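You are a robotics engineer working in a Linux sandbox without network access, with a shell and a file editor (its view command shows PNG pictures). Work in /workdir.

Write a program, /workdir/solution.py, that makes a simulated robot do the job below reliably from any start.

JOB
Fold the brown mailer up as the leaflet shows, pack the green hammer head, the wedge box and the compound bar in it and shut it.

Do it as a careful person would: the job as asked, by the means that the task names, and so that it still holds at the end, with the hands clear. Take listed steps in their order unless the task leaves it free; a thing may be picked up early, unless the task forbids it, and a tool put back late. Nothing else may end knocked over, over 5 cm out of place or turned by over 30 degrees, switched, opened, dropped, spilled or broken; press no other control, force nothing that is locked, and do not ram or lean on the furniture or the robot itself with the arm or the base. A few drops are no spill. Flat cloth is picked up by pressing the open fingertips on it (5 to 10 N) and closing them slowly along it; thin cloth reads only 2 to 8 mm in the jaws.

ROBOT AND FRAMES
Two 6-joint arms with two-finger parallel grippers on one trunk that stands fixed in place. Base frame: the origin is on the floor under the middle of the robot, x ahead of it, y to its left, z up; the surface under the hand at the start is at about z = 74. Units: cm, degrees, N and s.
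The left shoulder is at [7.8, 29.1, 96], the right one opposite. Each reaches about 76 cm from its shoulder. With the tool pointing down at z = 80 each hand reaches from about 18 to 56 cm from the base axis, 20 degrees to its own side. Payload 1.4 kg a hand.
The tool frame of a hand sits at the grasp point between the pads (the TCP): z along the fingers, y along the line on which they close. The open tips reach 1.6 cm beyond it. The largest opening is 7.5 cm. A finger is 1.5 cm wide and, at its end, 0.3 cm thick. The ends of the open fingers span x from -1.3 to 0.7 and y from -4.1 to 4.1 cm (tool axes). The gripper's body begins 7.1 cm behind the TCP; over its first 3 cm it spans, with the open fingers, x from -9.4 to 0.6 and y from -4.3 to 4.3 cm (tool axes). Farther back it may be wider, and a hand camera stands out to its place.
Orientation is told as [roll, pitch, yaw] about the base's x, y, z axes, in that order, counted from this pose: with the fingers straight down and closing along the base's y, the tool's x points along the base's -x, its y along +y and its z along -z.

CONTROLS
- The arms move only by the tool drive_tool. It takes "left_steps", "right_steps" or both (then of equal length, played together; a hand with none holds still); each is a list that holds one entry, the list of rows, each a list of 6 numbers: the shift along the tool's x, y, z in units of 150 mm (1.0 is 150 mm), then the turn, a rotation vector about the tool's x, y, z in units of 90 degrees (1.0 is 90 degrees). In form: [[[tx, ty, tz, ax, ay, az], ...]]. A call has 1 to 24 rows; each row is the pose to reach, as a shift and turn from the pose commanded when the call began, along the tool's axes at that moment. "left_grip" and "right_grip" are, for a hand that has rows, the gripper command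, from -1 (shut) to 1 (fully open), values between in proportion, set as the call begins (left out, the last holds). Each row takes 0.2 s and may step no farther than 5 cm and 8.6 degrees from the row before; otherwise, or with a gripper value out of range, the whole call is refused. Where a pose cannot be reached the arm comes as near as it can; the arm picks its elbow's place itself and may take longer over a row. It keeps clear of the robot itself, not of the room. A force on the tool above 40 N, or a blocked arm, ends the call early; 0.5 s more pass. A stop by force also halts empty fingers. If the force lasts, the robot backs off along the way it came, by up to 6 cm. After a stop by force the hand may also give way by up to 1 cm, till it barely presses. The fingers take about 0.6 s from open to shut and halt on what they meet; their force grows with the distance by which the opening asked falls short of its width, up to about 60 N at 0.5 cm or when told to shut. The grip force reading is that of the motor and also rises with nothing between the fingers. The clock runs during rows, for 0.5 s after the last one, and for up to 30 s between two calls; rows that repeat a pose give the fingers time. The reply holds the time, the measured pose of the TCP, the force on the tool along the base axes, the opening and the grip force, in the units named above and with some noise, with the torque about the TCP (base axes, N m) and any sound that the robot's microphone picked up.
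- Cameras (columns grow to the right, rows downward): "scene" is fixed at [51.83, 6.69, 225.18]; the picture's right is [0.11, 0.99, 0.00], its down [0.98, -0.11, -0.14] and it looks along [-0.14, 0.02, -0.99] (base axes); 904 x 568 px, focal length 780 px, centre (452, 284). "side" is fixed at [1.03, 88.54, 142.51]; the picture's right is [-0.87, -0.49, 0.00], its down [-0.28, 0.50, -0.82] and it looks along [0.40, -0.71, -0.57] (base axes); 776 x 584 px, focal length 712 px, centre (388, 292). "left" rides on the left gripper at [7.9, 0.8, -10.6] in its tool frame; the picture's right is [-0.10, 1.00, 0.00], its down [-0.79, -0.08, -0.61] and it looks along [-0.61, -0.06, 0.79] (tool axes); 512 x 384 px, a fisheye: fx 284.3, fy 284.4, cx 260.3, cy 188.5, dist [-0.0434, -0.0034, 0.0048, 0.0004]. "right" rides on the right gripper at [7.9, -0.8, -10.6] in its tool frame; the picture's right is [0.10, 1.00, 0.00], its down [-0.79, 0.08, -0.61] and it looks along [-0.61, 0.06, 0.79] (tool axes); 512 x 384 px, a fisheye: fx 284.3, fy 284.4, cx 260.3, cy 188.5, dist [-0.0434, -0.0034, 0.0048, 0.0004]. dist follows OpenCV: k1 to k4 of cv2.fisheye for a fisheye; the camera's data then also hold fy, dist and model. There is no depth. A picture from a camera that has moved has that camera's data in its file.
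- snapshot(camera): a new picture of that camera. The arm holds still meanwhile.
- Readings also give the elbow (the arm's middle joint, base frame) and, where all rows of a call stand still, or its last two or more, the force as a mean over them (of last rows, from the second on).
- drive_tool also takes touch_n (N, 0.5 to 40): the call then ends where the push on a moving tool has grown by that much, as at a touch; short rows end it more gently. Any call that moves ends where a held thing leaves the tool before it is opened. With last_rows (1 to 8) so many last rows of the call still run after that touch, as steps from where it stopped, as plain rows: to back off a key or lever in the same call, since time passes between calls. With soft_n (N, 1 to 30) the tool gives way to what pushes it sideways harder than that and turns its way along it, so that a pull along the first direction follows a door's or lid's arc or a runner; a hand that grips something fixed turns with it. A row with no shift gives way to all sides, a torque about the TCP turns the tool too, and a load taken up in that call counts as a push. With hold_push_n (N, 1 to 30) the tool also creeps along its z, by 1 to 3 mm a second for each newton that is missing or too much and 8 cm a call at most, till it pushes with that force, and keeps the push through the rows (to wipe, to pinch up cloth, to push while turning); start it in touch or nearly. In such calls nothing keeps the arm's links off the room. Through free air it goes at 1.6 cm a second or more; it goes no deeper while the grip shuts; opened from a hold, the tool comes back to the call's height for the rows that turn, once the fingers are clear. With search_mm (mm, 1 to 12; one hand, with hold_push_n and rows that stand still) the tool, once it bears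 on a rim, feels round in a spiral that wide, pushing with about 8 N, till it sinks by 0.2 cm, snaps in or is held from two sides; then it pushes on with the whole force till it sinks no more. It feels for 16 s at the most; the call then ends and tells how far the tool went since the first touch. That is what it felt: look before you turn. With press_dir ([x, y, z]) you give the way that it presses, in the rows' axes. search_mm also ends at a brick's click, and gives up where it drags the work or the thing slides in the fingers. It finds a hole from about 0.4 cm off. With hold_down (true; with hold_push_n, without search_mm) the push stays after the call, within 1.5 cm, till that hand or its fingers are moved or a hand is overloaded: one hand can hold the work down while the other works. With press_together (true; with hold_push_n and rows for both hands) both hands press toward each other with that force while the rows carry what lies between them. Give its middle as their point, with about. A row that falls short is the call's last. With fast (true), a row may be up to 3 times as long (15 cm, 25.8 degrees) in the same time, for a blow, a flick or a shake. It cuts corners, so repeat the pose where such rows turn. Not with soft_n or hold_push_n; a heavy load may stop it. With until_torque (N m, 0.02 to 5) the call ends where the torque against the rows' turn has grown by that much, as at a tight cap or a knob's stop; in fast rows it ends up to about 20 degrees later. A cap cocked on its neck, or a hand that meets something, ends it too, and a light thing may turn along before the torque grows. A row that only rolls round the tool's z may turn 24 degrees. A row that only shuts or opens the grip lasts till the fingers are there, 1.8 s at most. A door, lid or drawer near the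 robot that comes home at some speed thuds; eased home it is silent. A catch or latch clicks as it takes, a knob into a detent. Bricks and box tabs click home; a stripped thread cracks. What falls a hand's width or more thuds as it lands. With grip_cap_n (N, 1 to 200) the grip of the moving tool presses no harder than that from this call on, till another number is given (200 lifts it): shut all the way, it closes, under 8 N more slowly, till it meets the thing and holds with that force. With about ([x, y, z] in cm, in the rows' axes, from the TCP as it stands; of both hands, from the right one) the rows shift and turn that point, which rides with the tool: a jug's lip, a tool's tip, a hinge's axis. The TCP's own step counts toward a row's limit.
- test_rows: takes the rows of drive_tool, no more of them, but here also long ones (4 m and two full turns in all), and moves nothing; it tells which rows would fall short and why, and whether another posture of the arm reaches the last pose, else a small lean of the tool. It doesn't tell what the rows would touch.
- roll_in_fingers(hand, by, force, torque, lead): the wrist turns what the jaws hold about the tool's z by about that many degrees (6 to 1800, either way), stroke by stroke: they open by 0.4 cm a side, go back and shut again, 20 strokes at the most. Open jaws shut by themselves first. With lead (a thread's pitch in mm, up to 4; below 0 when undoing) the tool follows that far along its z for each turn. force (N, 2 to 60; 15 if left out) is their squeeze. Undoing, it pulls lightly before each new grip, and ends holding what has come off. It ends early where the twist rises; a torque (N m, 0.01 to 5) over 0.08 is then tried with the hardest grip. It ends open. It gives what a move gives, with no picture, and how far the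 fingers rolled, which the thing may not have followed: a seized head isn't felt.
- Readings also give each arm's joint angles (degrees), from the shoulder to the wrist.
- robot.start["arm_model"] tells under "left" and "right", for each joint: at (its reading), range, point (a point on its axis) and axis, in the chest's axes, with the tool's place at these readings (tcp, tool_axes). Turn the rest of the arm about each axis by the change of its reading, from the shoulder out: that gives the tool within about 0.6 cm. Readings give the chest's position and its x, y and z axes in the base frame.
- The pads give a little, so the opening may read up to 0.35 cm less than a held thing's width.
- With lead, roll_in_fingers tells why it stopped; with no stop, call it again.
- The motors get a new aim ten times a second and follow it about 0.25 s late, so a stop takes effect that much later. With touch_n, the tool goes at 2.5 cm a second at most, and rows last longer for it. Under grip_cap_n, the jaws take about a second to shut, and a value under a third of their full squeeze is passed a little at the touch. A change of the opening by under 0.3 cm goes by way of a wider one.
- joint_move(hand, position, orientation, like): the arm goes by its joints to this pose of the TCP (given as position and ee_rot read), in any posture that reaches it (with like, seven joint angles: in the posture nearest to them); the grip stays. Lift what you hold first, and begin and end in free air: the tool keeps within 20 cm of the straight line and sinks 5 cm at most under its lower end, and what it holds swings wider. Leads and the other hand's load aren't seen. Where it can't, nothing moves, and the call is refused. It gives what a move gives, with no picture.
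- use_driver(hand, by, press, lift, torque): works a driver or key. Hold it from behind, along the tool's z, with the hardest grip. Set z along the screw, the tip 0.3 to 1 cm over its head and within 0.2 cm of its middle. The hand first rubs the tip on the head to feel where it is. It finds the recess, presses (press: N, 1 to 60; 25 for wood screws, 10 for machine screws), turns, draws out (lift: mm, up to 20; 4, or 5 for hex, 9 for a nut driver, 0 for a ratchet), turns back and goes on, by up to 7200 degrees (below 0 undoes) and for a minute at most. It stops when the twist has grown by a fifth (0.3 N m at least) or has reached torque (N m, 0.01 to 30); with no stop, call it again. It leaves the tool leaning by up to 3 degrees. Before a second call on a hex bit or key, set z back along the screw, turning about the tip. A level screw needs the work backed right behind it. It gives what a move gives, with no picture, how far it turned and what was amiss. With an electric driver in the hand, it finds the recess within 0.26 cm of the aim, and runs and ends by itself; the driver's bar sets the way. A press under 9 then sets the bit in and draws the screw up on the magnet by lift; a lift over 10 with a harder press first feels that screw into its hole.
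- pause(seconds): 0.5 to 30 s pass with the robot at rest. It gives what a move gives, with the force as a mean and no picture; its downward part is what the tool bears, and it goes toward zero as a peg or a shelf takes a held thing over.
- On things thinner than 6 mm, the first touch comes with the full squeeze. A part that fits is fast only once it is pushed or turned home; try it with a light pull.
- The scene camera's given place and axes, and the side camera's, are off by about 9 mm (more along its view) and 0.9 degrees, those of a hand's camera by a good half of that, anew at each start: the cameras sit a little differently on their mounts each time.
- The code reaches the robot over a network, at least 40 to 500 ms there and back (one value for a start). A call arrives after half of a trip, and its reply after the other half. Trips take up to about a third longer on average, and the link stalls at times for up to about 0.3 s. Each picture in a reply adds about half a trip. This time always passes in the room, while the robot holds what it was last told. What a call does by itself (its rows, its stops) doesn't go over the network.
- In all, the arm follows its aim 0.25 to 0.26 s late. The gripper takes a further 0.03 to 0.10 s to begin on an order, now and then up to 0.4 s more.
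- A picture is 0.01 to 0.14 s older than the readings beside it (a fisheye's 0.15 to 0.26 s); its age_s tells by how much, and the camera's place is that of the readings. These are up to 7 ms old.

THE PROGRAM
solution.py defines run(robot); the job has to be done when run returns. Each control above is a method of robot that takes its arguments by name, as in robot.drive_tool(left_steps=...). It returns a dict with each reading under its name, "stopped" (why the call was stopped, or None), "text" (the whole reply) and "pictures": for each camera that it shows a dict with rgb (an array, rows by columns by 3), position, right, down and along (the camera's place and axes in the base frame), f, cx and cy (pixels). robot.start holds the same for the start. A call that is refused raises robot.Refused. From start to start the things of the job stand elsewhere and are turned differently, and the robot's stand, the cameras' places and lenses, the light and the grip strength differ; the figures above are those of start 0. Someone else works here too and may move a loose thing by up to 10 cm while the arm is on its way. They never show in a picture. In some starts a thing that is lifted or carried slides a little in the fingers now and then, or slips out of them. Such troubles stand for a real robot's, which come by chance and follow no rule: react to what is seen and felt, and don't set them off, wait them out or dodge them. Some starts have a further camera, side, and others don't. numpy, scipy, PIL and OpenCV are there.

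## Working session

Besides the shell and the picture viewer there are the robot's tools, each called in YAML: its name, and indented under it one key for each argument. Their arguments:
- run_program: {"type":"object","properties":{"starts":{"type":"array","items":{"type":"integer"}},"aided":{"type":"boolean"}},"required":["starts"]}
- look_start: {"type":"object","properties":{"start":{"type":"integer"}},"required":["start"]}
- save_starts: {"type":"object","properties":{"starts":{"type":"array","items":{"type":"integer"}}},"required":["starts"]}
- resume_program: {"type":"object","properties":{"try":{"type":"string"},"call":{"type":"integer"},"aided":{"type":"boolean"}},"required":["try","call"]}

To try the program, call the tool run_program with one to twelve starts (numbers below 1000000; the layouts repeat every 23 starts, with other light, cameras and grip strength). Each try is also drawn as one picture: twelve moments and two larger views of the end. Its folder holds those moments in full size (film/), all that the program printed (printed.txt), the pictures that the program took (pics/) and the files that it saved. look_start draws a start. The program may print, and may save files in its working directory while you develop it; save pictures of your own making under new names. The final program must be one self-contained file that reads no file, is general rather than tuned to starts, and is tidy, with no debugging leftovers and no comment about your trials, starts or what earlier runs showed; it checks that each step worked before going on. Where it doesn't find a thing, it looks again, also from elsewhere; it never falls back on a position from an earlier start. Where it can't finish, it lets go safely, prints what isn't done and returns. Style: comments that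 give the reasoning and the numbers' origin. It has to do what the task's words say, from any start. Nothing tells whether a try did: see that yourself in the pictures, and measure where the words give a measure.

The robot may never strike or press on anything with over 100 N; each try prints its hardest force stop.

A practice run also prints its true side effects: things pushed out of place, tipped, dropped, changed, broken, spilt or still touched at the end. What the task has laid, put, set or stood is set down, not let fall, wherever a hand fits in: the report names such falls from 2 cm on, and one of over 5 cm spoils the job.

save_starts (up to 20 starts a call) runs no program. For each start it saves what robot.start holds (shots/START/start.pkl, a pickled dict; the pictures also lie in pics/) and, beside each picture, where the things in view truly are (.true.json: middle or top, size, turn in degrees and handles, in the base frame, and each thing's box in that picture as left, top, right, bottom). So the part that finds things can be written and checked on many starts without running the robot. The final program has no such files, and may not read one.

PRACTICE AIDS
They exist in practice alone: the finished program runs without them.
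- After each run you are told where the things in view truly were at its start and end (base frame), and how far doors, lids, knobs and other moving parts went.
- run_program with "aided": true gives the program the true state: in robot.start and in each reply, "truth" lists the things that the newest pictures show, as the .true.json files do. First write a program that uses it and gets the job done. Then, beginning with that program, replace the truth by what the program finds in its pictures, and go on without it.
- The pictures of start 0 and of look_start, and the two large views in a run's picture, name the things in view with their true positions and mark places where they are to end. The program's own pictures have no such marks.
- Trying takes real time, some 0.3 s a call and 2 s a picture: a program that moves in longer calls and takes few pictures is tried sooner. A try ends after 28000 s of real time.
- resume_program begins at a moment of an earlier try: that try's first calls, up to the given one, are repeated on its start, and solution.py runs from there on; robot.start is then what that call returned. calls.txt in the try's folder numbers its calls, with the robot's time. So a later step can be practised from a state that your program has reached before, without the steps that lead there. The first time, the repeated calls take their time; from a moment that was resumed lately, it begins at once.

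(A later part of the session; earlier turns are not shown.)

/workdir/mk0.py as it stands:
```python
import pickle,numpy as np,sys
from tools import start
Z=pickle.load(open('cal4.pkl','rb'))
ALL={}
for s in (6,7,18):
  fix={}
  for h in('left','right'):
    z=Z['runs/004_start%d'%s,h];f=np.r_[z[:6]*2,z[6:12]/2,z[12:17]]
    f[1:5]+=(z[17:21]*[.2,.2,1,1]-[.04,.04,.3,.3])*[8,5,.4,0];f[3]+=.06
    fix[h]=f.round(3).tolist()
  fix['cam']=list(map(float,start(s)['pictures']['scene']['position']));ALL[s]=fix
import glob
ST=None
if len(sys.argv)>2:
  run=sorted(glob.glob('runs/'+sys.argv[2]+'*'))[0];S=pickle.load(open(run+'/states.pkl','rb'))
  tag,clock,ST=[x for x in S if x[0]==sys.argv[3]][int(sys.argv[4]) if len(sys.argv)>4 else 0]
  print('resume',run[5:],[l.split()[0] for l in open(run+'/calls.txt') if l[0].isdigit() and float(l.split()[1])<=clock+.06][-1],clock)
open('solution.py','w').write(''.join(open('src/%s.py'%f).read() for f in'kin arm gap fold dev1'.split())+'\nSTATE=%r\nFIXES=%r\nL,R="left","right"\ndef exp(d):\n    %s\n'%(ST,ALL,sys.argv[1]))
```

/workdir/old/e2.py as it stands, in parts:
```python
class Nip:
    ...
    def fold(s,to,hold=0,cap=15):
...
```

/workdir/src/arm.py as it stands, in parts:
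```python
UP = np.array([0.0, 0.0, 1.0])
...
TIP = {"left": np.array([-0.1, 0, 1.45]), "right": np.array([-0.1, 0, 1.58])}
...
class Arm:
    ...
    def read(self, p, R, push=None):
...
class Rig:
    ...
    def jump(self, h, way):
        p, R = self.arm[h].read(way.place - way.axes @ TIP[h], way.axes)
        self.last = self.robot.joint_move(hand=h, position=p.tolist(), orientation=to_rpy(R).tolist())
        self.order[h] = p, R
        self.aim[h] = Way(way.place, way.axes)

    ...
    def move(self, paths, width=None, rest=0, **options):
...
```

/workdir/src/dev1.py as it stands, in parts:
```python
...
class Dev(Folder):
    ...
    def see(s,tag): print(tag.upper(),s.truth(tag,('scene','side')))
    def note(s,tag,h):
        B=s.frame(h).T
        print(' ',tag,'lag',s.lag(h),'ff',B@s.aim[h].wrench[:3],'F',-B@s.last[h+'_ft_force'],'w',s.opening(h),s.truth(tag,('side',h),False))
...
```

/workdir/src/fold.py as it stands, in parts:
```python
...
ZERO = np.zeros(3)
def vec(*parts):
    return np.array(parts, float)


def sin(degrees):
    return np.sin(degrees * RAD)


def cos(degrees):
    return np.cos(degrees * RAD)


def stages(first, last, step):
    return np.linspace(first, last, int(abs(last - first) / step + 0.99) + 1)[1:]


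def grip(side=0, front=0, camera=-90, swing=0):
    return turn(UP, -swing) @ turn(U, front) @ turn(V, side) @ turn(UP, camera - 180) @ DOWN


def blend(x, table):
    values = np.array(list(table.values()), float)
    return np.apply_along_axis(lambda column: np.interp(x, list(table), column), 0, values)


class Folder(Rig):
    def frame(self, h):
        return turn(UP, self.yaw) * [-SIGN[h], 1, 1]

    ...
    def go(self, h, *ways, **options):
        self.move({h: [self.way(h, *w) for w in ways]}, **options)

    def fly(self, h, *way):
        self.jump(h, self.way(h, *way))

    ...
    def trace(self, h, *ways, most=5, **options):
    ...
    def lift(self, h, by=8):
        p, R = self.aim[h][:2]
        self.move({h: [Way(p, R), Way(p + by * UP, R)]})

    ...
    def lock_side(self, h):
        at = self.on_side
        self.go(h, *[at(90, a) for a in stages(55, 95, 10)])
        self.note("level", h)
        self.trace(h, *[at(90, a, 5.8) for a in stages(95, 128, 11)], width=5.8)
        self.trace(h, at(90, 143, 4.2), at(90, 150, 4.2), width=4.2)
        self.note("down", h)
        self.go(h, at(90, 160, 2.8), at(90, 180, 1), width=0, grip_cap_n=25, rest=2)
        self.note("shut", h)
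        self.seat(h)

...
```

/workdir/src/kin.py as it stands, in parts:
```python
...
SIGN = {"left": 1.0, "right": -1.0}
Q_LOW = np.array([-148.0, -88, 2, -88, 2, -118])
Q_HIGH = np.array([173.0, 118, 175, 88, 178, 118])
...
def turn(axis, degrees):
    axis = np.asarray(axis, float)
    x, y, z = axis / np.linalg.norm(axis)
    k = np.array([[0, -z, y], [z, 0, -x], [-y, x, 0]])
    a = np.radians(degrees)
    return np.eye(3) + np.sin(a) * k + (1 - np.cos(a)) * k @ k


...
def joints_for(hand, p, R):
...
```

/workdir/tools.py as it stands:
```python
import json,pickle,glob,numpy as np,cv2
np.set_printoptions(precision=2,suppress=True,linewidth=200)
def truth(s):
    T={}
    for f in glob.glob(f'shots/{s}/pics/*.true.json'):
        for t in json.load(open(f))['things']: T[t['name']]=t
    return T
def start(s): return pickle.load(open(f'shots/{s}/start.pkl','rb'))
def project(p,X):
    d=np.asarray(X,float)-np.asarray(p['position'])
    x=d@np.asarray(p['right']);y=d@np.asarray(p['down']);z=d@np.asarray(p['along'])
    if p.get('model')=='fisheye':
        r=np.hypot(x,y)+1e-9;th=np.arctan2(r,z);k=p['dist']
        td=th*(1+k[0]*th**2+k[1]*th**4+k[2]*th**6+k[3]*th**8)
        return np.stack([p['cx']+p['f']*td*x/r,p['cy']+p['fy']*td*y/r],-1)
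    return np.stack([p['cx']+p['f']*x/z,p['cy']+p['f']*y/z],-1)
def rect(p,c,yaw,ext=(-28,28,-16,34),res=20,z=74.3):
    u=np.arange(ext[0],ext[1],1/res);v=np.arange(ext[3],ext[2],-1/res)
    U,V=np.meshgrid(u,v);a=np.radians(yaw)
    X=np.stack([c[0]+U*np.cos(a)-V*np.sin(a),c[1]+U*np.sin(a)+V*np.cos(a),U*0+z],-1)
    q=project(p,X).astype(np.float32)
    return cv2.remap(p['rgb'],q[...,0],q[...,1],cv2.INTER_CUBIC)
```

run_program:
  starts: [18]
  aided: true

```text
start 18: the program ran to its end; ended at 383 s after 326 calls; force stops 0; side effects: post box front is still touched; picture: runs/038_start18/film.png
truly, at the start (base frame, cm): brown mailer middle [37.3, -3.6, 74.1], turned -98.0 degrees; green hammer head middle [37.7, 41.1, 75.1], turned 177.0 degrees; brown mailer inside top [37.7, -3.7, 74.3], turned -98.0 degrees; wedge box middle [49.4, -35.2, 74.9], turned -61.0 degrees; compound bar middle [31.2, -35.1, 74.9], turned -4.0 degrees; brown mailer left front ear middle [29.7, 10.3, 74.1], turned to -0.0 degrees (shut 90.0, open 0.0); brown mailer left outer wall middle [39.1, 10.0, 74.1], turned to 0.0 degrees (shut 90.0, open 0.0); brown mailer left wall top middle [39.6, 13.6, 74.1], turned to 0.0 degrees (shut 90.0, open 0.0); brown mailer front wall middle [27.9, -2.3, 74.1], turned to 0.0 degrees (shut 90.0, open 0.0); brown mailer left inner wall middle [40.1, 17.2, 74.1], turned to 0.0 degrees (shut 90.0, open 0.0); brown mailer left back ear middle [48.3, 7.8, 74.1], turned to 0.0 degrees (shut 90.0, open 0.0); brown mailer back wall middle [46.7, -4.9, 74.1], turned to -0.0 degrees (shut 90.0, open 0.0); brown mailer right front ear middle [26.3, -15.0, 74.1], turned to -0.0 degrees (shut 90.0, open 0.0); brown mailer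 right outer wall middle [35.4, -17.2, 74.1], turned to 0.0 degrees (shut 90.0, open 0.0); brown mailer left lid wing middle [57.6, 5.4, 74.1], turned to 0.0 degrees (shut 90.0, open 0.0); brown mailer lid middle [56.0, -6.2, 74.1], turned to -0.0 degrees (shut 90.0, open 0.0)
truly, at the end (base frame, cm): brown mailer middle [40.4, 0.3, 74.2], turned -91.0 degrees; green hammer head middle [37.7, 41.1, 75.1], turned 177.0 degrees; brown mailer inside top [40.8, 0.3, 74.3], turned -91.0 degrees; wedge box middle [49.4, -35.2, 74.9], turned -61.0 degrees; compound bar middle [31.2, -35.1, 74.9], turned -4.0 degrees; brown mailer right front ear middle [36.7, -9.9, 77.5], turned to 84.2 degrees (shut 90.0, open 0.0); brown mailer front wall middle [34.1, 0.4, 77.5], turned to 87.1 degrees (shut 90.0, open 0.0); brown mailer right inner wall middle [40.2, -11.9, 81.4], turned to 44.7 degrees (shut 90.0, open 0.0); brown mailer right outer wall middle [40.2, -12.4, 76.5], turned to 44.9 degrees (shut 90.0, open 0.0); brown mailer right wall top middle [40.2, -14.7, 79.2], turned to 57.2 degrees (shut 90.0, open 0.0); brown mailer right back ear middle [44.4, -10.3, 77.9], turned to 78.2 degrees (shut 90.0, open 0.0); brown mailer back wall middle [47.3, 0.2, 77.4], turned to 77.4 degrees (shut 90.0, open 0.0); brown mailer left front ear middle [37.0, 10.6, 77.5], turned to 84.5 degrees (shut 90.0, open 0.0); brown mailer lid middle [49.3, 0.2, 86.5], turned to 0.2 degrees (shut 90.0, open 0.0); brown mailer right lid wing middle [49.1, -11.5, 86.6], turned to 0.0 degrees (shut 90.0, open 0.0); brown mailer left inner wall middle [40.6, 12.4, 82.0], turned to 64.9 degrees (shut 90.0, open 0.0)
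truly, parts that move: brown mailer left front ear turns from 90 (shut) to 0 (open) degrees: -0 at the start, -0 to 153.2 on the way, 84.5 at the end; brown mailer left outer wall turns from 90 (shut) to 0 (open) degrees: 0 at the start, -0.1 to 90.4 on the way, 50.9 at the end; brown mailer left wall top turns from 90 (shut) to 0 (open) degrees: 0 at the start, -0.1 to 46.4 on the way, 27.4 at the end; brown mailer front wall turns from 90 (shut) to 0 (open) degrees: 0 at the start, 0 to 129.6 on the way, 87.1 at the end; brown mailer left inner wall turns from 90 (shut) to 0 (open) degrees: 0 at the start, 0 to 110.7 on the way, 64.9 at the end; brown mailer left back ear turns from 90 (shut) to 0 (open) degrees: 0 at the start, -11.6 to 142.2 on the way, 78.1 at the end; brown mailer back wall turns from 90 (shut) to 0 (open) degrees: -0 at the start, -0.1 to 142 on the way, 77.4 at the end; brown mailer right front ear turns from 90 (shut) to 0 (open) degrees: -0 at the start, -0 to 152.6 on the way, 84.2 at the end
ff [-0.4 -0.7  0.2] F [-0.3  1.4  1.4] w 0.0 t260 (40.5 -1 -90 0) rfe=152
  eared lag [-0.   0.3  0.3] ff [0. 0. 0.] F [ 0.4 -0.3  1. ] w 0.0 t264 (40.5 -1 -90 0) rfe=84
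CARRIED t266 (40.2 0.2 -91 1) fw=84
  under lag [-0.1  0.   0.3] ff [0. 0. 0.] F [-0.7 -0.8  0.7] w 0.0 t272 (40.1 0.4 -91 5) fw=81 low=3
  up lag [0.4 0.1 0. ] ff [-2.5  0.   0. ] F [-1.   0.1  0.1] w 6.83 t279 (40 0.5 -91 0) fw=87 low=1 rbe=88 rfe=89 riw=6 row=86 rwt=7
  half lag [-0.2  0.3  0.3] ff [-0.1 -0.1 -3. ] F [-1.8  2.9 -1.9] w 6.86 t284 (40 0.5 -91 0) rbe=95 riw=14 row=90 rwt=39
  eased lag [-0.1 -0.2 -0.2] ff [ 0.  0. -2.] F [-0.6  2.6  1.2] w 0.21 t286 (40 0.5 -91 0) fw=89
  let go lag [-0.3  0.3  0.3] ff [-0.1 -0.1 -3. ] F [-1.2  1.3 -3.5] w 6.86 t289 (40 0.5 -91 0) fw=81
  propped lag [-0.1  0.   0.3] ff [ 0. -1.  0.] F [-1.4 -3.8  1.2] w 0.01 t295 (39.9 0.6 -90 0) bw=90 fw=77 rbe=90 rfe=93 riw=11 rwt=42
  front lag [-0.1 -0.1 -0. ] ff [ 0.  0. -4.] F [-0.3  0.6 -2.5] w 0.23 t308 (40 0.5 -91 0) fw=89 rfe=90 rwt=44
  level lag [-0.9  0.4  0.7] ff [-0.6 -0.  -5.1] F [-2.   1.1 -3.5] w 6.85 t310 (40 0.5 -91 0) bw=85 riw=16 rwt=92
  down lag [-0.2  0.8  0.6] ff [ 0.5 -0.2 -3.5] F [ 0.1  1.1 -1.1] w 4.19 t317 (40 0.5 -91 0) riw=56 rwt=99
  shut lag [0.8 0.4 0.1] ff [0. 0. 0.] F [-1.5  2.4 -4.2] w 2.64 t319 (40 0.5 -91 0) riw=72 rwt=91
  pressed lag [0.7 0.7 0.2] ff [  0.   0. -20.] F [ -0.1   1.7 -22.1] w 2.43 t322 (40 0.5 -91 0) riw=80 rwt=86
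SIDE WALL t327 (40 0.5 -91 0) bw=80 rbe=79 rfe=86 riw=45 row=52 rwt=58
FIRST t334 (40 0.5 -91 0) rfe=84
HELD t342 (40.5 0.7 -91 0) bw=76 fw=85 row=45
  under lag [-0.1  0.   0.3] ff [0. 0. 0.] F [-2.1  0.   0.9] w 0.0 t348 (40.3 0.3 -91 5) fw=82
  up lag [ 0.5  0.3 -0.1] ff [-2.5  0.   0. ] F [-0.6 -4.3  1.2] w 6.85 t355 (40.4 0.2 -91 0) fw=87 lbe=88 lfe=89 liw=6 low=86 lwt=7
  half lag [-0.4  0.3  0.4] ff [-0.6  1.2 -4. ] F [-1.5  1.3 -2. ] w 6.86 t360 (40.4 0.3 -91 0) lbe=94 liw=14 low=90 lwt=39
  level lag [-0.8  0.5  0.5] ff [-0.6 -0.  -5.1] F [-2.1  0.7 -3.2] w 6.85 t363 (40.4 0.3 -91 0) lbe=96 liw=60 lwt=46
  down lag [ 0.7  0.4 -0.9] ff [ -0.5   2.1 -10. ] F [ -4.4   6.4 -17.1] w 4.3 t369 (40.4 0.3 -91 0) lbe=89 liw=107 lwt=29
  shut lag [ 1.5  0.3 -1.7] ff [0. 0. 0.] F [  0.5   4.5 -12.1] w 4.09 t372 (40.4 0.3 -91 0) liw=110
  pressed lag [ 1.1  0.7 -0.9] ff [  0.   0. -20.] F [ -1.1   4.7 -30.1] w 3.97 t374 (40.4 0.3 -91 0) lwt=35
SIDE WALL t379 (40.4 0.3 -91 0) lbe=78 lfe=85 liw=65 low=51 lwt=27
SIDES t382 (40.4 0.3 -91 0) bw=77
```

```bash
cd /workdir; head -42 runs/038_start18/printed.txt | sed 's/ff.*\] w/w/' | cut -c1-150; python3 mk0.py "h=R;at=d.on_side
    d.go(h,at(90,160,2.8),width=0,grip_cap_n=200,rest=1);d.note('a',h)
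    d.go(h,at(90,180,1),rest=2);d.note('b',h);d.go(h,rest=5);d.note('c',h);d.seat(h)" 038 down 2
```

```text
  nip lag [0.2 0.4 0.1] w 6.3 t15 (37.1 -3.6 -98 0) fw=33
  nip lag [-0.2  0.2  0.2] w 6.26 t28 (37.1 -3.6 -98 0) fw=43
FRONT NIP t32 (37.1 -3.6 -98 0) fw=16
  down lag [ 0.   1.5 -0.1] w 5.95 t42 (37.1 -3.6 -98 0) 
  hooked lag [ 0.1 -1.1 -0.6] w 5.99 t46 (37.3 -3.6 -97 0) fw=70
  up lag [-0.2 -0.9 -0.4] w 6.0 t50 (37.7 -3.8 -95 0) fw=103
FRONT UP t58 (37.7 -3.8 -95 0) fw=55
  over lag [ 0.2 -0.3 -0.4] w 0.22 t70 (37.6 -4 -94 0) fw=130
FRONT WALL t74 (37.2 -3.8 -94 0) fw=86
CARRIED t76 (37.5 -3.4 -109 0) fw=84
  under lag [-0.5 -0.2 -0.2] w 0.0 t82 (37.7 -3.1 -108 5) low=2
LEFT t86 (37.7 -3.1 -107 1) bw=2 fw=68 l=2
  up lag [-0.1  0.   0.4] w 0.0 t98 (37.9 -2.9 -105 0) bw=78 l=9 low=0
DOWN t102 (37.9 -2.9 -105 0) bw=48 l=3
  slid lag [ 0.  -0.3  0.4] w 0.0 t121 (37.5 -2.7 -106 0) bw=109 l=0
  over lag [-0.2 -0.1 -0.8] w 0.0 t128 (36.7 -2.5 -108 0) bw=142 lbe=-12 rbe=-12
OFF t134 (36.7 -2.5 -108 0) lbe=-1 rbe=-1
BACK WALL t138 (36.7 -2.6 -108 0) bw=79
CARRIED t149 (40.4 -1.1 -90 0) bw=76 fw=84
HELD t163 (40.4 -1.1 -90 0) fw=86
  ear0 lag [ 0.1 -0.2 -0.2] w 0.01 t168 (40.3 -1.1 -90 0) 
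  ear lag [ 0.  -0.4 -0.3] w 0.01 t181 (40.3 -1.1 -90 0) bw=72 lbe=142
  eared lag [-0.   0.2  0.5] w 0.01 t185 (40.3 -1.1 -90 0) lbe=78
  ear0 lag [ 0.  -0.2 -0. ] w 0.01 t190 (40.3 -1.1 -90 0) 
  ear lag [0.1 0.3 0.2] w 0.01 t202 (40.4 -1.1 -90 0) lfe=153
  eared lag [0.2 0.1 0.4] w 0.01 t206 (40.4 -1.1 -90 0) lfe=84
HELD t220 (40.5 -1 -90 0) 
  ear0 lag [ 0.1 -0.2 -0.3] w 0.0 t226 (40.5 -1 -90 0) rbe=3
  ear lag [-0.1 -0.4 -0.3] w 0.0 t239 (40.5 -1 -90 0) rbe=143
  eared lag [-0.   0.2  0.4] w 0.0 t242 (40.5 -1 -90 0) rbe=78
  ear0 lag [-0.   0.1 -0. ] w 0.0 t248 (40.5 -1 -90 0) 
  ear lag [-0.   0.3  0.2] w 0.0 t260 (40.5 -1 -90 0) rfe=152
  eared lag [-0.   0.3  0.3] w 0.0 t264 (40.5 -1 -90 0) rfe=84
CARRIED t266 (40.2 0.2 -91 1) fw=84
  under lag [-0.1  0.   0.3] w 0.0 t272 (40.1 0.4 -91 5) fw=81 low=3
  up lag [0.4 0.1 0. ] w 6.83 t279 (40 0.5 -91 0) fw=87 low=1 rbe=88 rfe=89 riw=6 row=86 rwt=7
  half lag [-0.2  0.3  0.3] w 6.86 t284 (40 0.5 -91 0) rbe=95 riw=14 row=90 rwt=39
  eased lag [-0.1 -0.2 -0.2] w 0.21 t286 (40 0.5 -91 0) fw=89
  let go lag [-0.3  0.3  0.3] w 6.86 t289 (40 0.5 -91 0) fw=81
  propped lag [-0.1  0.   0.3] w 0.01 t295 (39.9 0.6 -90 0) bw=90 fw=77 rbe=90 rfe=93 riw=11 rwt=42
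  front lag [-0.1 -0.1 -0. ] w 0.23 t308 (40 0.5 -91 0) fw=89 rfe=90 rwt=44
  level lag [-0.9  0.4  0.7] w 6.85 t310 (40 0.5 -91 0) bw=85 riw=16 rwt=92
resume 038_start18 262 316.9
```

resume_program:
  try: "038_start18"
  call: 262
  aided: true

```text
start 18: the program ran to its end; ended at 334 s after 19 calls; force stops 0; side effects: post box front is still touched; picture: runs/039_start18/film.png
truly, at the start (base frame, cm): brown mailer middle [37.3, -3.6, 74.1], turned -98.0 degrees; green hammer head middle [37.7, 41.1, 75.1], turned 177.0 degrees; brown mailer inside top [37.7, -3.7, 74.3], turned -98.0 degrees; wedge box middle [49.4, -35.2, 74.9], turned -61.0 degrees; compound bar middle [31.2, -35.1, 74.9], turned -4.0 degrees; brown mailer left front ear middle [29.7, 10.3, 74.1], turned to -0.0 degrees (shut 90.0, open 0.0); brown mailer left outer wall middle [39.1, 10.0, 74.1], turned to 0.0 degrees (shut 90.0, open 0.0); brown mailer left wall top middle [39.6, 13.6, 74.1], turned to 0.0 degrees (shut 90.0, open 0.0); brown mailer front wall middle [27.9, -2.3, 74.1], turned to 0.0 degrees (shut 90.0, open 0.0); brown mailer left inner wall middle [40.1, 17.2, 74.1], turned to 0.0 degrees (shut 90.0, open 0.0); brown mailer left back ear middle [48.3, 7.8, 74.1], turned to 0.0 degrees (shut 90.0, open 0.0); brown mailer back wall middle [46.7, -4.9, 74.1], turned to -0.0 degrees (shut 90.0, open 0.0); brown mailer right front ear middle [26.3, -15.0, 74.1], turned to -0.0 degrees (shut 90.0, open 0.0); brown mailer right outer wall middle [35.4, -17.2, 74.1], turned to 0.0 degrees (shut 90.0, open 0.0); brown mailer left lid wing middle [57.6, 5.4, 74.1], turned to 0.0 degrees (shut 90.0, open 0.0); brown mailer lid middle [56.0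, -6.2, 74.1], turned to -0.0 degrees (shut 90.0, open 0.0)
truly, at the end (base frame, cm): brown mailer middle [40.0, 0.6, 74.1], turned -91.0 degrees; green hammer head middle [37.7, 41.1, 75.1], turned 177.0 degrees; brown mailer inside top [40.4, 0.6, 74.3], turned -91.0 degrees; wedge box middle [49.4, -35.2, 74.9], turned -61.0 degrees; compound bar middle [31.2, -35.1, 74.9], turned -4.0 degrees; brown mailer right wall top middle [39.8, -9.4, 80.9], turned to 80.7 degrees (shut 90.0, open 0.0); brown mailer left front ear middle [36.7, 10.9, 77.4], turned to 84.2 degrees (shut 90.0, open 0.0); brown mailer front wall middle [33.8, 0.7, 77.5], turned to 89.4 degrees (shut 90.0, open 0.0); brown mailer right front ear middle [36.4, -9.4, 77.4], turned to 89.5 degrees (shut 90.0, open 0.0); brown mailer right inner wall middle [39.8, -9.1, 77.7], turned to 98.6 degrees (shut 90.0, open 0.0); brown mailer right outer wall middle [39.8, -9.8, 77.5], turned to 89.6 degrees (shut 90.0, open 0.0); brown mailer right back ear middle [43.6, -9.5, 77.6], turned to 89.5 degrees (shut 90.0, open 0.0); brown mailer right lid wing middle [47.2, -11.2, 86.8], turned to 0.0 degrees (shut 90.0, open 0.0); brown mailer left outer wall middle [40.2, 14.3, 74.2], turned to 0.0 degrees (shut 90.0, open 0.0); brown mailer left back ear middle [43.9, 11.1, 77.6], turned to 77.8 degrees (shut 90.0, open 0.0); brown mailer left wall top middle [40.2, 18.0, 74.2], turned to 0.6 degrees (shut 90.0, open 0.0)
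truly, parts that move: brown mailer left front ear turns from 90 (shut) to 0 (open) degrees: -0 at the start, -0 to 153.2 on the way, 84.2 at the end; brown mailer left outer wall turns from 90 (shut) to 0 (open) degrees: 0 at the start, -0.1 to 3.2 on the way, 0 at the end; brown mailer left wall top turns from 90 (shut) to 0 (open) degrees: 0 at the start, -0.1 to 0.8 on the way, 0.6 at the end; brown mailer front wall turns from 90 (shut) to 0 (open) degrees: 0 at the start, 0 to 129.6 on the way, 89.4 at the end; brown mailer left inner wall turns from 90 (shut) to 0 (open) degrees: 0 at the start, 0 to 0.5 on the way, 0.4 at the end; brown mailer left back ear turns from 90 (shut) to 0 (open) degrees: 0 at the start, -11.6 to 142.2 on the way, 77.8 at the end; brown mailer back wall turns from 90 (shut) to 0 (open) degrees: -0 at the start, -0.1 to 142 on the way, 84.2 at the end; brown mailer right front ear turns from 90 (shut) to 0 (open) degrees: -0 at the start, -0 to 152.6 on the way, 89.5 at the end
  a lag [-0.7  1.2  1.1] ff [-0. -0. -6.] F [-1.3 -0.1 -1.6] w 0.84 t320 (39.9 0.6 -91 0) bw=84 fw=90 lbe=78 lfe=84 rbe=90 rfe=90 riw=110 row=90 rwt=70
  b lag [0.1 1.  0.5] ff [0. 0. 0.] F [ 0.9 -0.1  0.9] w 0.83 t322 (40 0.6 -91 0) 
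  c lag [0.1 1.  0.5] ff [0. 0. 0.] F [ 1.7 -0.3  1.4] w 0.83 t325 (40 0.6 -91 0) 
   >> heard: click, click
  pressed lag [0.1 1.2 0.7] ff [  0.   0. -20.] F [  1.5   2.3 -21.4] w 0.9 t328 (40 0.6 -91 0) riw=100 rwt=81
SIDE WALL t333 (40 0.6 -91 0)
```

```bash
cd /workdir; python3 - <<'E'
s=open('src/fold.py').read()
s=s.replace('''        self.go(h, at(90, 160, 2.8), at(90, 180, 1), width=0, grip_cap_n=25, rest=2)
''','''        self.go(h, at(90, 160, 2.8), at(90, 170, 1.8), at(90, 180, 1), width=0, grip_cap_n=200, rest=3)
''')
s+='''
    def on_lid(self, lid, u, s, out=0):
        return vec(u, 6.15, 6.85) + turn(U, lid) @ (0, out, s)

    def wing(self, h):
        R = grip(68, 0, 0)

        def at(angle, width=5.2, share=1, back=0):
            force, lean = blend(angle, {0: (0, 0), 20: (3, 5), 60: (4, 4), 100: (4.5, 0), 130: (4.5, 0), 165: (0, 0)})
            along, normal = vec(cos(angle), -sin(angle), 0), vec(-sin(angle), -cos(angle), 0)
            push = force * share * vec(normal[0], min(normal[1], 0), 0)
            return self.on_lid(lean, 9.2, 6.8, back) + 4.5 * along - 0.3 * normal + width / 2 * V, R, push, 1.5

        self.fly(h, at(0, back=2)[0] + (8, 0, 2), R)
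        self.go(h, at(0, back=2), at(0), at(20), at(40), width=5.2, grip_cap_n=200)
        self.note("w40", h)
        self.trace(h, at(60), at(80), at(95), most=3)
        self.note("w95", h)
        self.trace(h, at(112, 4.8), at(125, 4.8), width=4.8, most=3)
        self.note("w125", h)
        self.go(h, at(145, 3), at(165, 1.4), width=1.4, rest=2)
        self.note("w165", h)
        place = at(100, 6.5)[0]
        self.go(h, at(130, 5, 0), (place, R), (place + (8, 0, 2), R), width=6.5)
        self.note("winged", h)

    def bend_flap(self, h, to=80):
        def at(angle, moment=0, out=0):
            R = grip(50, angle, 0)
            way = self.way(h, self.on_lid(0, 4, 12) + turn(U, angle) @ (3 * UP) - out * R[:, 2], R)
            return way._replace(wrench=np.r_[ZERO, self.frame("right") @ (moment * U)])

        self.jump(h, at(0, out=9))
        self.move({h: [at(0, out=8), at(0)]}, width=7.5)
        self.go(h, width=0, rest=2)
        self.move({h: [at(a, 32) for a in stages(0, to, 8)]})
        self.note("flap", h)
        self.move({h: [at(to - 20, 16), at(to / 2)]})
        self.move({h: [at(to / 2)] * 2 + [at(to / 2, out=9)]}, width=5)
        self.note("flapped", h)

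    def shut(self):
        def at(lid, flap, share=1, r=3.9, s=7):
            R = turn(U, lid + flap)
            excess = 32 * (r + 12 * cos(flap)) / r - 33
            force = R @ vec(0, -32 / r, -max(excess, 0) / (12 * sin(flap)))
            lean = np.interp(lid + flap, [40, 90, 175], [0, 5, 22])
            return {"right": self.way("right", self.on_lid(lid, 3, 12) + R @ (0, 0.4, r), grip(40, lean, 0), share * force, 1.2),
                    "left": self.way("left", self.on_lid(lid, 4, s, 0.55), grip(55, -5, -90, -12), turn(U, lid) @ V * min(excess, 0) / s, 1.2)}

        def both(*states):
            self.move({h: [at(*state)[h] for state in states] for h in SIGN}, width=0)

        self.fly("left", self.on_lid(0, 20, 9, 3), grip(55))
        self.go("left", (self.on_lid(0, 4, 7, 2.5), grip(55, -5, -90, -12)), width=0)
        way = at(0, 35, 0)["right"]
        self.jump("right", way._replace(place=way.place + 7 * UP))
        self.go("right", width=0, rest=2)
        both((0, 35, 0), (2, 50, 0.4), (5, 65, 0.75), (8, 80), (12, 95))
        self.note("s1", "right")
        both((20, 104), (30, 108), (40, 109), (50, 109))
        self.note("s2", "right")
        self.note("s2", "left")
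        both((58, 109), (66, 108))
        self.note("s3", "right")
        self.note("s3", "left")
        way = at(66, 100, 0)["right"]
        self.move({"right": [way, way._replace(place=way.place + self.frame("right") @ (3, -3, 3))], "left": [at(68, 108)["left"]]})
        self.note("s4", "left")
        R = grip(45, 0, -90)
        self.go("left", *[(self.on_lid(a, 4, 7, 0.4), R, -f * UP, 0.7) for a, f in ((75, 10), (82, 13), (90, 18))], rest=2)
        self.note("s5", "left")
        self.lift("left", 5)
        self.see("shut")
'''
open('src/fold.py','w').write(s)
E
python3 mk0.py "d.park(L);d.park(R);d.sides();d.carry(R,(41,0),-90)"; python3 dry.py c=40,0 yaw=-90 fr=.7 M=.018 mut=.5 set=fw:75,bw:84 save=sides sl=-1: | tail -3
python3 mk0.py "d.jump(L,d.aim[L]);d.jump(R,d.pinch(87));d.move({R:[d.pinch(87,5,12,20)]});d.wing(L);d.park(L);d.leave_front(R);d.park(R);d.see('x');d.take_front(L,86);d.move({L:[d.pinch(87,5,12,20,h=L)]});d.wing(R);d.bend_flap(R);d.leave_front(L);d.park(L);d.see('ready')"; python3 dry.py load=sides save=ready view=-50,-40,40 | cut -c1-200
```

```text
CARRIED t162 (41 0 -90 0) fw=85
        R f0:fw=79/71 lbe:liw=2/1 lfe:liw=3/1 lfe:low=1/0 lfe:lwt=2/2 rbe:riw=2/2 rfe:riw=3/1 rfe:row=1/0 | 
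real 58 s
FAIL ValueError('LIMIT left [52.  23.2 90.1] [  -9.   57.   54.   90.   24. -112.]') [('wing', 604), ('fly', 288), ('jump', 172), ('read', 130)]
FAIL t167 (41.3 -0.1 -90 0) bw=85 fw=87 lbe=89 lfe=89 liw=88 low=89 lwt=88 rbe=89 rfe=89 riw=97 row=89 rwt=79
        R f0:fw=89/65 lbe:liw=2/1 lfe:liw=4/1 lfe:low=1/0 lfe:lwt=4/0 rbe:riw=2/1 rbe:row=1/0 rfe:riw=4/1 rfe:row=1/0 | 
real 1 s
```

View /workdir/v/a.png

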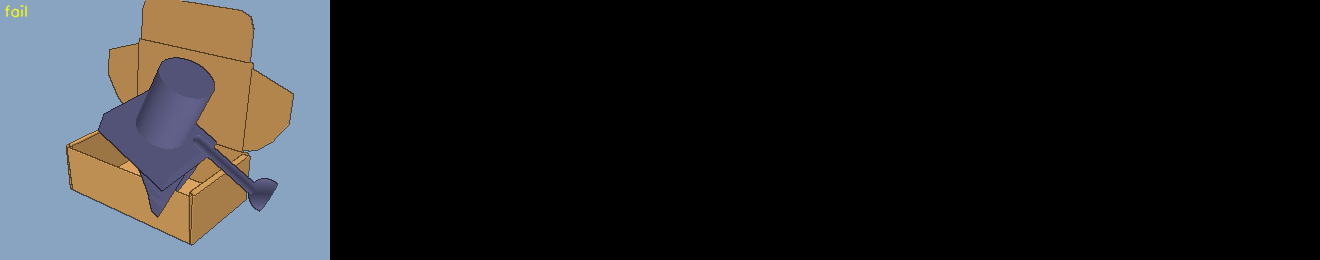

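```bash
cd /workdir; cat > t.py <<'E'
import numpy as np
np.set_printoptions(precision=0,suppress=True,linewidth=200)
exec(''.join(open('src/%s.py'%f).read() for f in'kin arm gap fold'.split()))
F=Folder.__new__(Folder)
def Q(h,place,R,c=(40,0),yaw=-90):
    F.centre=np.array([*c,74.]);F.yaw=yaw;w=F.way(h,np.array(place,float),R);return joints_for(h,w.place-w.axes@TIP[h],w.axes)
def mg(q): return -99 if q is None else min((q-Q_LOW).min(),(Q_HIGH-q).min(),q[2]-20)
E
python3 - <<'E'
exec(open('/workdir/t.py').read())
print(grip(68,0,0,15)[:,2]*100)
for c in((36,0),(40,0)):
  for side in(55,62,70):
    for sw in(0,8,16,30):
        R=grip(side,0,0,sw);print(c,side,sw,[round(mg(Q('right',p,R,c))) for p in((21,10,15),(13.7,10.5,13.6),(13.7,8.5,13.6),(9.5,4,13.6),(4.8,5.5,13.6))],Q('right',(13.7,10.5,13.6),R,c))
print('flap')
for c in((36,0),(40,0),(43,0)):
  for side in(35,50,62): print(c,side,[round(mg(Q('right',vec(4,6.15,18.85)+turn(U,a)@(3*UP),grip(side,a+5,0),c))) for a in(-5,20,40,60,70,80,90,100)],[round(mg(Q('right',vec(4,7.5,21.85)-9*grip(side,0,0)[:,2],grip(side,0,0),c)))])
E
```

```text
[-90.  24. -37.]
(36, 0) 55 0 [19, 33, 33, 35, 38] [  5.  33.  93.  47.  35. -81.]
(36, 0) 55 8 [33, 35, 35, 39, 42] [  6.  27. 103.  31.  37. -67.]
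(36, 0) 55 16 [35, 39, 39, 44, 48] [  7.  22. 112.  18.  41. -54.]
(36, 0) 55 30 [41, 49, 47, 38, 44] [  9.  15. 123.  -1.  51. -35.]
(36, 0) 62 0 [13, 26, 26, 28, 31] [  3.  34.  94.  46.  28. -83.]
(36, 0) 62 8 [26, 28, 28, 32, 36] [  4.  27. 106.  26.  30. -67.]
(36, 0) 62 16 [27, 32, 32, 37, 43] [  4.  22. 116.   8.  34. -52.]
(36, 0) 62 30 [35, 43, 41, 31, 38] [  7.  16. 129. -13.  45. -32.]
(36, 0) 70 0 [2, 18, 18, 20, 23] [  1.  37.  95.  46.  20. -87.]
(36, 0) 70 8 [18, 20, 20, 24, 29] [  1.  29. 110.  17.  22. -65.]
(36, 0) 70 16 [19, 25, 25, 31, 37] [  2.  23. 122.  -6.  27. -46.]
(36, 0) 70 30 [27, 38, 35, 25, 31] [  5.  18. 135. -31.  40. -26.]
(40, 0) 55 0 [16, 33, 33, 35, 37] [  5.  41.  78.  53.  35. -81.]
(40, 0) 55 8 [33, 35, 35, 38, 41] [  5.  35.  90.  37.  37. -68.]
(40, 0) 55 16 [35, 39, 39, 43, 47] [  6.  30. 100.  23.  41. -55.]
(40, 0) 55 30 [41, 48, 48, 47, 54] [  8.  23. 112.   3.  50. -36.]
(40, 0) 62 0 [12, 26, 26, 27, 30] [  3.  43.  80.  52.  28. -84.]
(40, 0) 62 8 [26, 28, 28, 31, 35] [  3.  35.  94.  31.  30. -67.]
(40, 0) 62 16 [27, 32, 32, 36, 41] [  4.  29. 105.  13.  34. -52.]
(40, 0) 62 30 [35, 43, 43, 41, 47] [  6.  23. 119. -10.  45. -33.]
(40, 0) 70 0 [3, 18, 18, 19, 22] [  1.  45.  80.  52.  20. -88.]
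(40, 0) 70 8 [18, 20, 20, 23, 28] [  1.  36.  98.  23.  22. -65.]
(40, 0) 70 16 [19, 25, 25, 30, 35] [  2.  30. 111.  -1.  27. -47.]
(40, 0) 70 30 [28, 37, 37, 34, 41] [  4.  25. 125. -27.  39. -27.]
flap
(36, 0) 35 [29, 60, 42, 24, 18, 0, -24, -42] [6]
(36, 0) 50 [43, 54, 36, 20, 15, -5, -26, -41] [18]
(36, 0) 62 [31, 40, 33, 20, 14, -6, -23, -36] [26]
(40, 0) 35 [22, 57, 49, 31, 25, 4, -18, -34] [-7]
(40, 0) 50 [37, 52, 43, 27, 21, 1, -18, -33] [12]
(40, 0) 62 [30, 38, 41, 28, 18, 1, -15, -28] [20]
(43, 0) 35 [14, 56, 51, 36, 29, 7, -13, -29] [-99]
(43, 0) 50 [31, 51, 49, 33, 24, 5, -13, -27] [4]
(43, 0) 62 [30, 37, 42, 35, 21, 5, -10, -22] [14]
```

```bash
cd /workdir; python3 - <<'E'
s=open('src/fold.py').read()
s=s.replace("R = grip(68, 0, 0)","R = grip(66, 0, 0, 8)").replace("at(0, back=2)[0] + (8, 0, 2), R)","at(0, back=2)[0] + (6, 0, 1), R)")
s=s.replace("def bend_flap(self, h, to=80)","def bend_flap(self, h, to=70)").replace("self.on_lid(0, 4, 12) + turn","self.on_lid(-3 - angle / 14, 4, 12) + turn").replace("R = grip(50, angle, 0)","R = grip(55, angle, 0)")
s=s.replace("""return way._replace(wrench=np.r_[ZERO, self.frame("right") @ (moment * U)])""","""return way._replace(wrench=np.r_[self.frame(h) @ (moment / 10 * V), self.frame("right") @ (moment * U)])""")
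open('src/fold.py','w').write(s)
E
python3 mk0.py "d.jump(L,d.aim[L]);d.jump(R,d.pinch(87));d.move({R:[d.pinch(87,5,12,20)]});d.wing(L);d.park(L);d.leave_front(R);d.park(R);d.see('x');d.take_front(L,86);d.move({L:[d.pinch(87,5,12,20,h=L)]});d.wing(R);d.bend_flap(R);d.leave_front(L);d.park(L);d.see('ready')"; python3 dry.py load=sides save=ready view=-50,-40,40 | sed 's/[lr][bf]e:[lr]..=[0-9/]* //g' | cut -c1-200
```

```text
  w40 lag [-0.  -0.2 -0.4] ff [-2.2 -2.7  0. ] F [-3.7 -4.2 -1. ] w 5.19 t171 (40.6 0.1 -88 5) bw=91 fw=91 l=6 lbe=90 lfe=90 liw=87 llw=9 low=89 lwt=88 rbe=90 rfe=90 riw=96 row=89 rwt=79
        L f0:llw=3/0 L f1:llw=3/3 R f0:fw=97/69 bw:liw=1/1 bw:lwt=2/2 bw:rwt=3/3 fw:liw=1/0 fw:lwt=4/0 fw:rwt=5/0 | 
  w95 lag [-0.6 -1.5 -0.7] ff [-4.9 -2.2 -1.5] F [-6.9 -5.2 -2.3] w 5.18 t173 (40.3 -0.3 -87 5) l=9 llw=19
        L f0:llw=6/3 L f1:llw=4/0 L f2:llw=6/3 R arm10:tf=1/0 R f0:fw=104/44 bw:liw=1/1 bw:lwt=3/3 bw:rwt=4/4 fw:liw=2/0 fw:lwt=6/1 fw:rwt=7/1 | 
  w125 lag [-0.5 -1.3 -1.1] ff [-3.4 -1.5 -1.1] F [-5.9 -2.3 -2.9] w 4.78 t174 (40.4 -0.5 -88 4) llw=25
        L f0:lid=4/0 L f0:llw=5/0 L f1:llw=2/0 L f2:llw=5/3 L f3:llw=2/2 R arm10:tf=1/0 R f0:fw=106/46 bw:liw=1/1 bw:lwt=3/2 bw:rwt=4/4 fw:liw=1/0 fw:lwt=4/0 fw:rwt=6/0 | 
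  w165 lag [-1.3 -1.7 -0.8] ff [0. 0. 0.] F [-4.8 -0.6 -2. ] w 1.39 t176 (40.8 -0.9 -91 1) fw=89 llw=22
        L f1:llw=2/0 L f2:llw=8/3 L f3:llw=6/2 R arm10:tf=2/0 R f0:fw=84/50 bw:liw=1/1 bw:lwt=2/2 bw:rwt=3/2 | 
  winged lag [-0.1  0.   0. ] ff [0. 0. 0.] F [1.4 2.1 0.2] w 6.5 t178 (40.5 -0.7 -90 0) l=1 llw=7
        L f0:lid=2/0 L f0:llw=4/0 L f2:llw=5/0 L f3:llw=3/0 R arm10:tf=2/0 R f0:fw=104/24 bw:liw=1/0 bw:lwt=3/0 bw:rwt=4/0 fw:liw=1/0 fw:lwt=3/0 fw:rwt=4/0 | 
X t184 (40.9 -0.5 -90 0) fw=85
        R f0:fw=82/0 | 
  w40 lag [-0.  -0.2 -0.5] ff [-2.2 -2.7  0. ] F [-4.  -4.1 -1.4] w 5.19 t194 (40.6 -0.6 -92 5) fw=91 l=7 rlw=9
        L f0:fw=87/54 R f0:rlw=4/1 R f1:rlw=4/3 bw:liw=1/1 bw:lwt=2/2 bw:rwt=3/3 fw:liw=1/0 fw:lwt=3/0 fw:rwt=5/0 | 
  w95 lag [-0.6 -1.5 -0.7] ff [-5.1 -2.2 -1.4] F [-7.3 -5.3 -2.4] w 5.18 t196 (40.3 -0.2 -92 5) l=9 rlw=19
        L arm10:tf=1/1 L f0:fw=109/45 R f0:rlw=5/4 R f1:rlw=4/0 R f2:rlw=6/3 bw:liw=1/1 bw:lwt=3/3 bw:rwt=4/4 fw:liw=1/0 fw:lwt=5/0 fw:rwt=7/0 | 
  w125 lag [-0.5 -1.2 -1. ] ff [-3.3 -1.6 -1.1] F [-6.1 -2.  -3. ] w 4.78 t198 (40.3 -0.1 -92 4) rlw=25
        L arm10:tf=2/1 L f0:fw=99/90 R f0:lid=5/0 R f0:rlw=5/0 R f1:rlw=3/2 R f2:rlw=5/4 R f3:rlw=2/2 bw:liw=1/1 bw:lwt=3/2 bw:rwt=4/3 fw:liw=1/0 fw:lwt=5/0 fw:rwt=7/0 | 
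  w165 lag [-1.2 -1.6 -0.9] ff [0. 0. 0.] F [-4.8 -0.5 -2.4] w 1.39 t199 (40.7 0.3 -89 1) fw=89 rlw=21
        L arm10:tf=1/0 L f0:fw=76/67 R f1:rlw=2/0 R f2:rlw=9/3 R f3:rlw=9/2 bw:liw=1/1 bw:lwt=2/1 bw:rwt=3/2 | 
  winged lag [-0.1  0.   0. ] ff [0. 0. 0.] F [1.5 2.1 0.2] w 6.5 t201 (40.3 0.1 -91 0) l=1 rlw=6
        L arm10:tf=2/0 L f0:fw=105/62 R f0:rlw=4/0 R f2:rlw=5/0 R f3:rlw=2/0 bw:liw=1/0 bw:lwt=2/0 bw:rwt=4/0 fw:liw=1/0 fw:lwt=6/0 fw:rwt=7/0 | 
  flap lag [ 0.3  0.2 -0. ] ff [0.  3.2 0. ] F [ 0.5  2.6 -0.6] w 0.23 t207 (40.5 0.2 -90 0) bw=85 l=-1 tf=76
        L f0:fw=90/49 R f0:tf=118/62 | 
  flapped lag [ 0. -0.  0.] ff [0. 0. 0.] F [ 0.9 -0.2  0.3] w 5.0 t211 (40.4 0.1 -90 0) l=1 tf=39
        L f0:fw=79/62 R f0:tf=78/0 | 
READY t215 (40.6 0 -89 0) fw=86
        L f0:fw=79/0 | 
real 20 s
```

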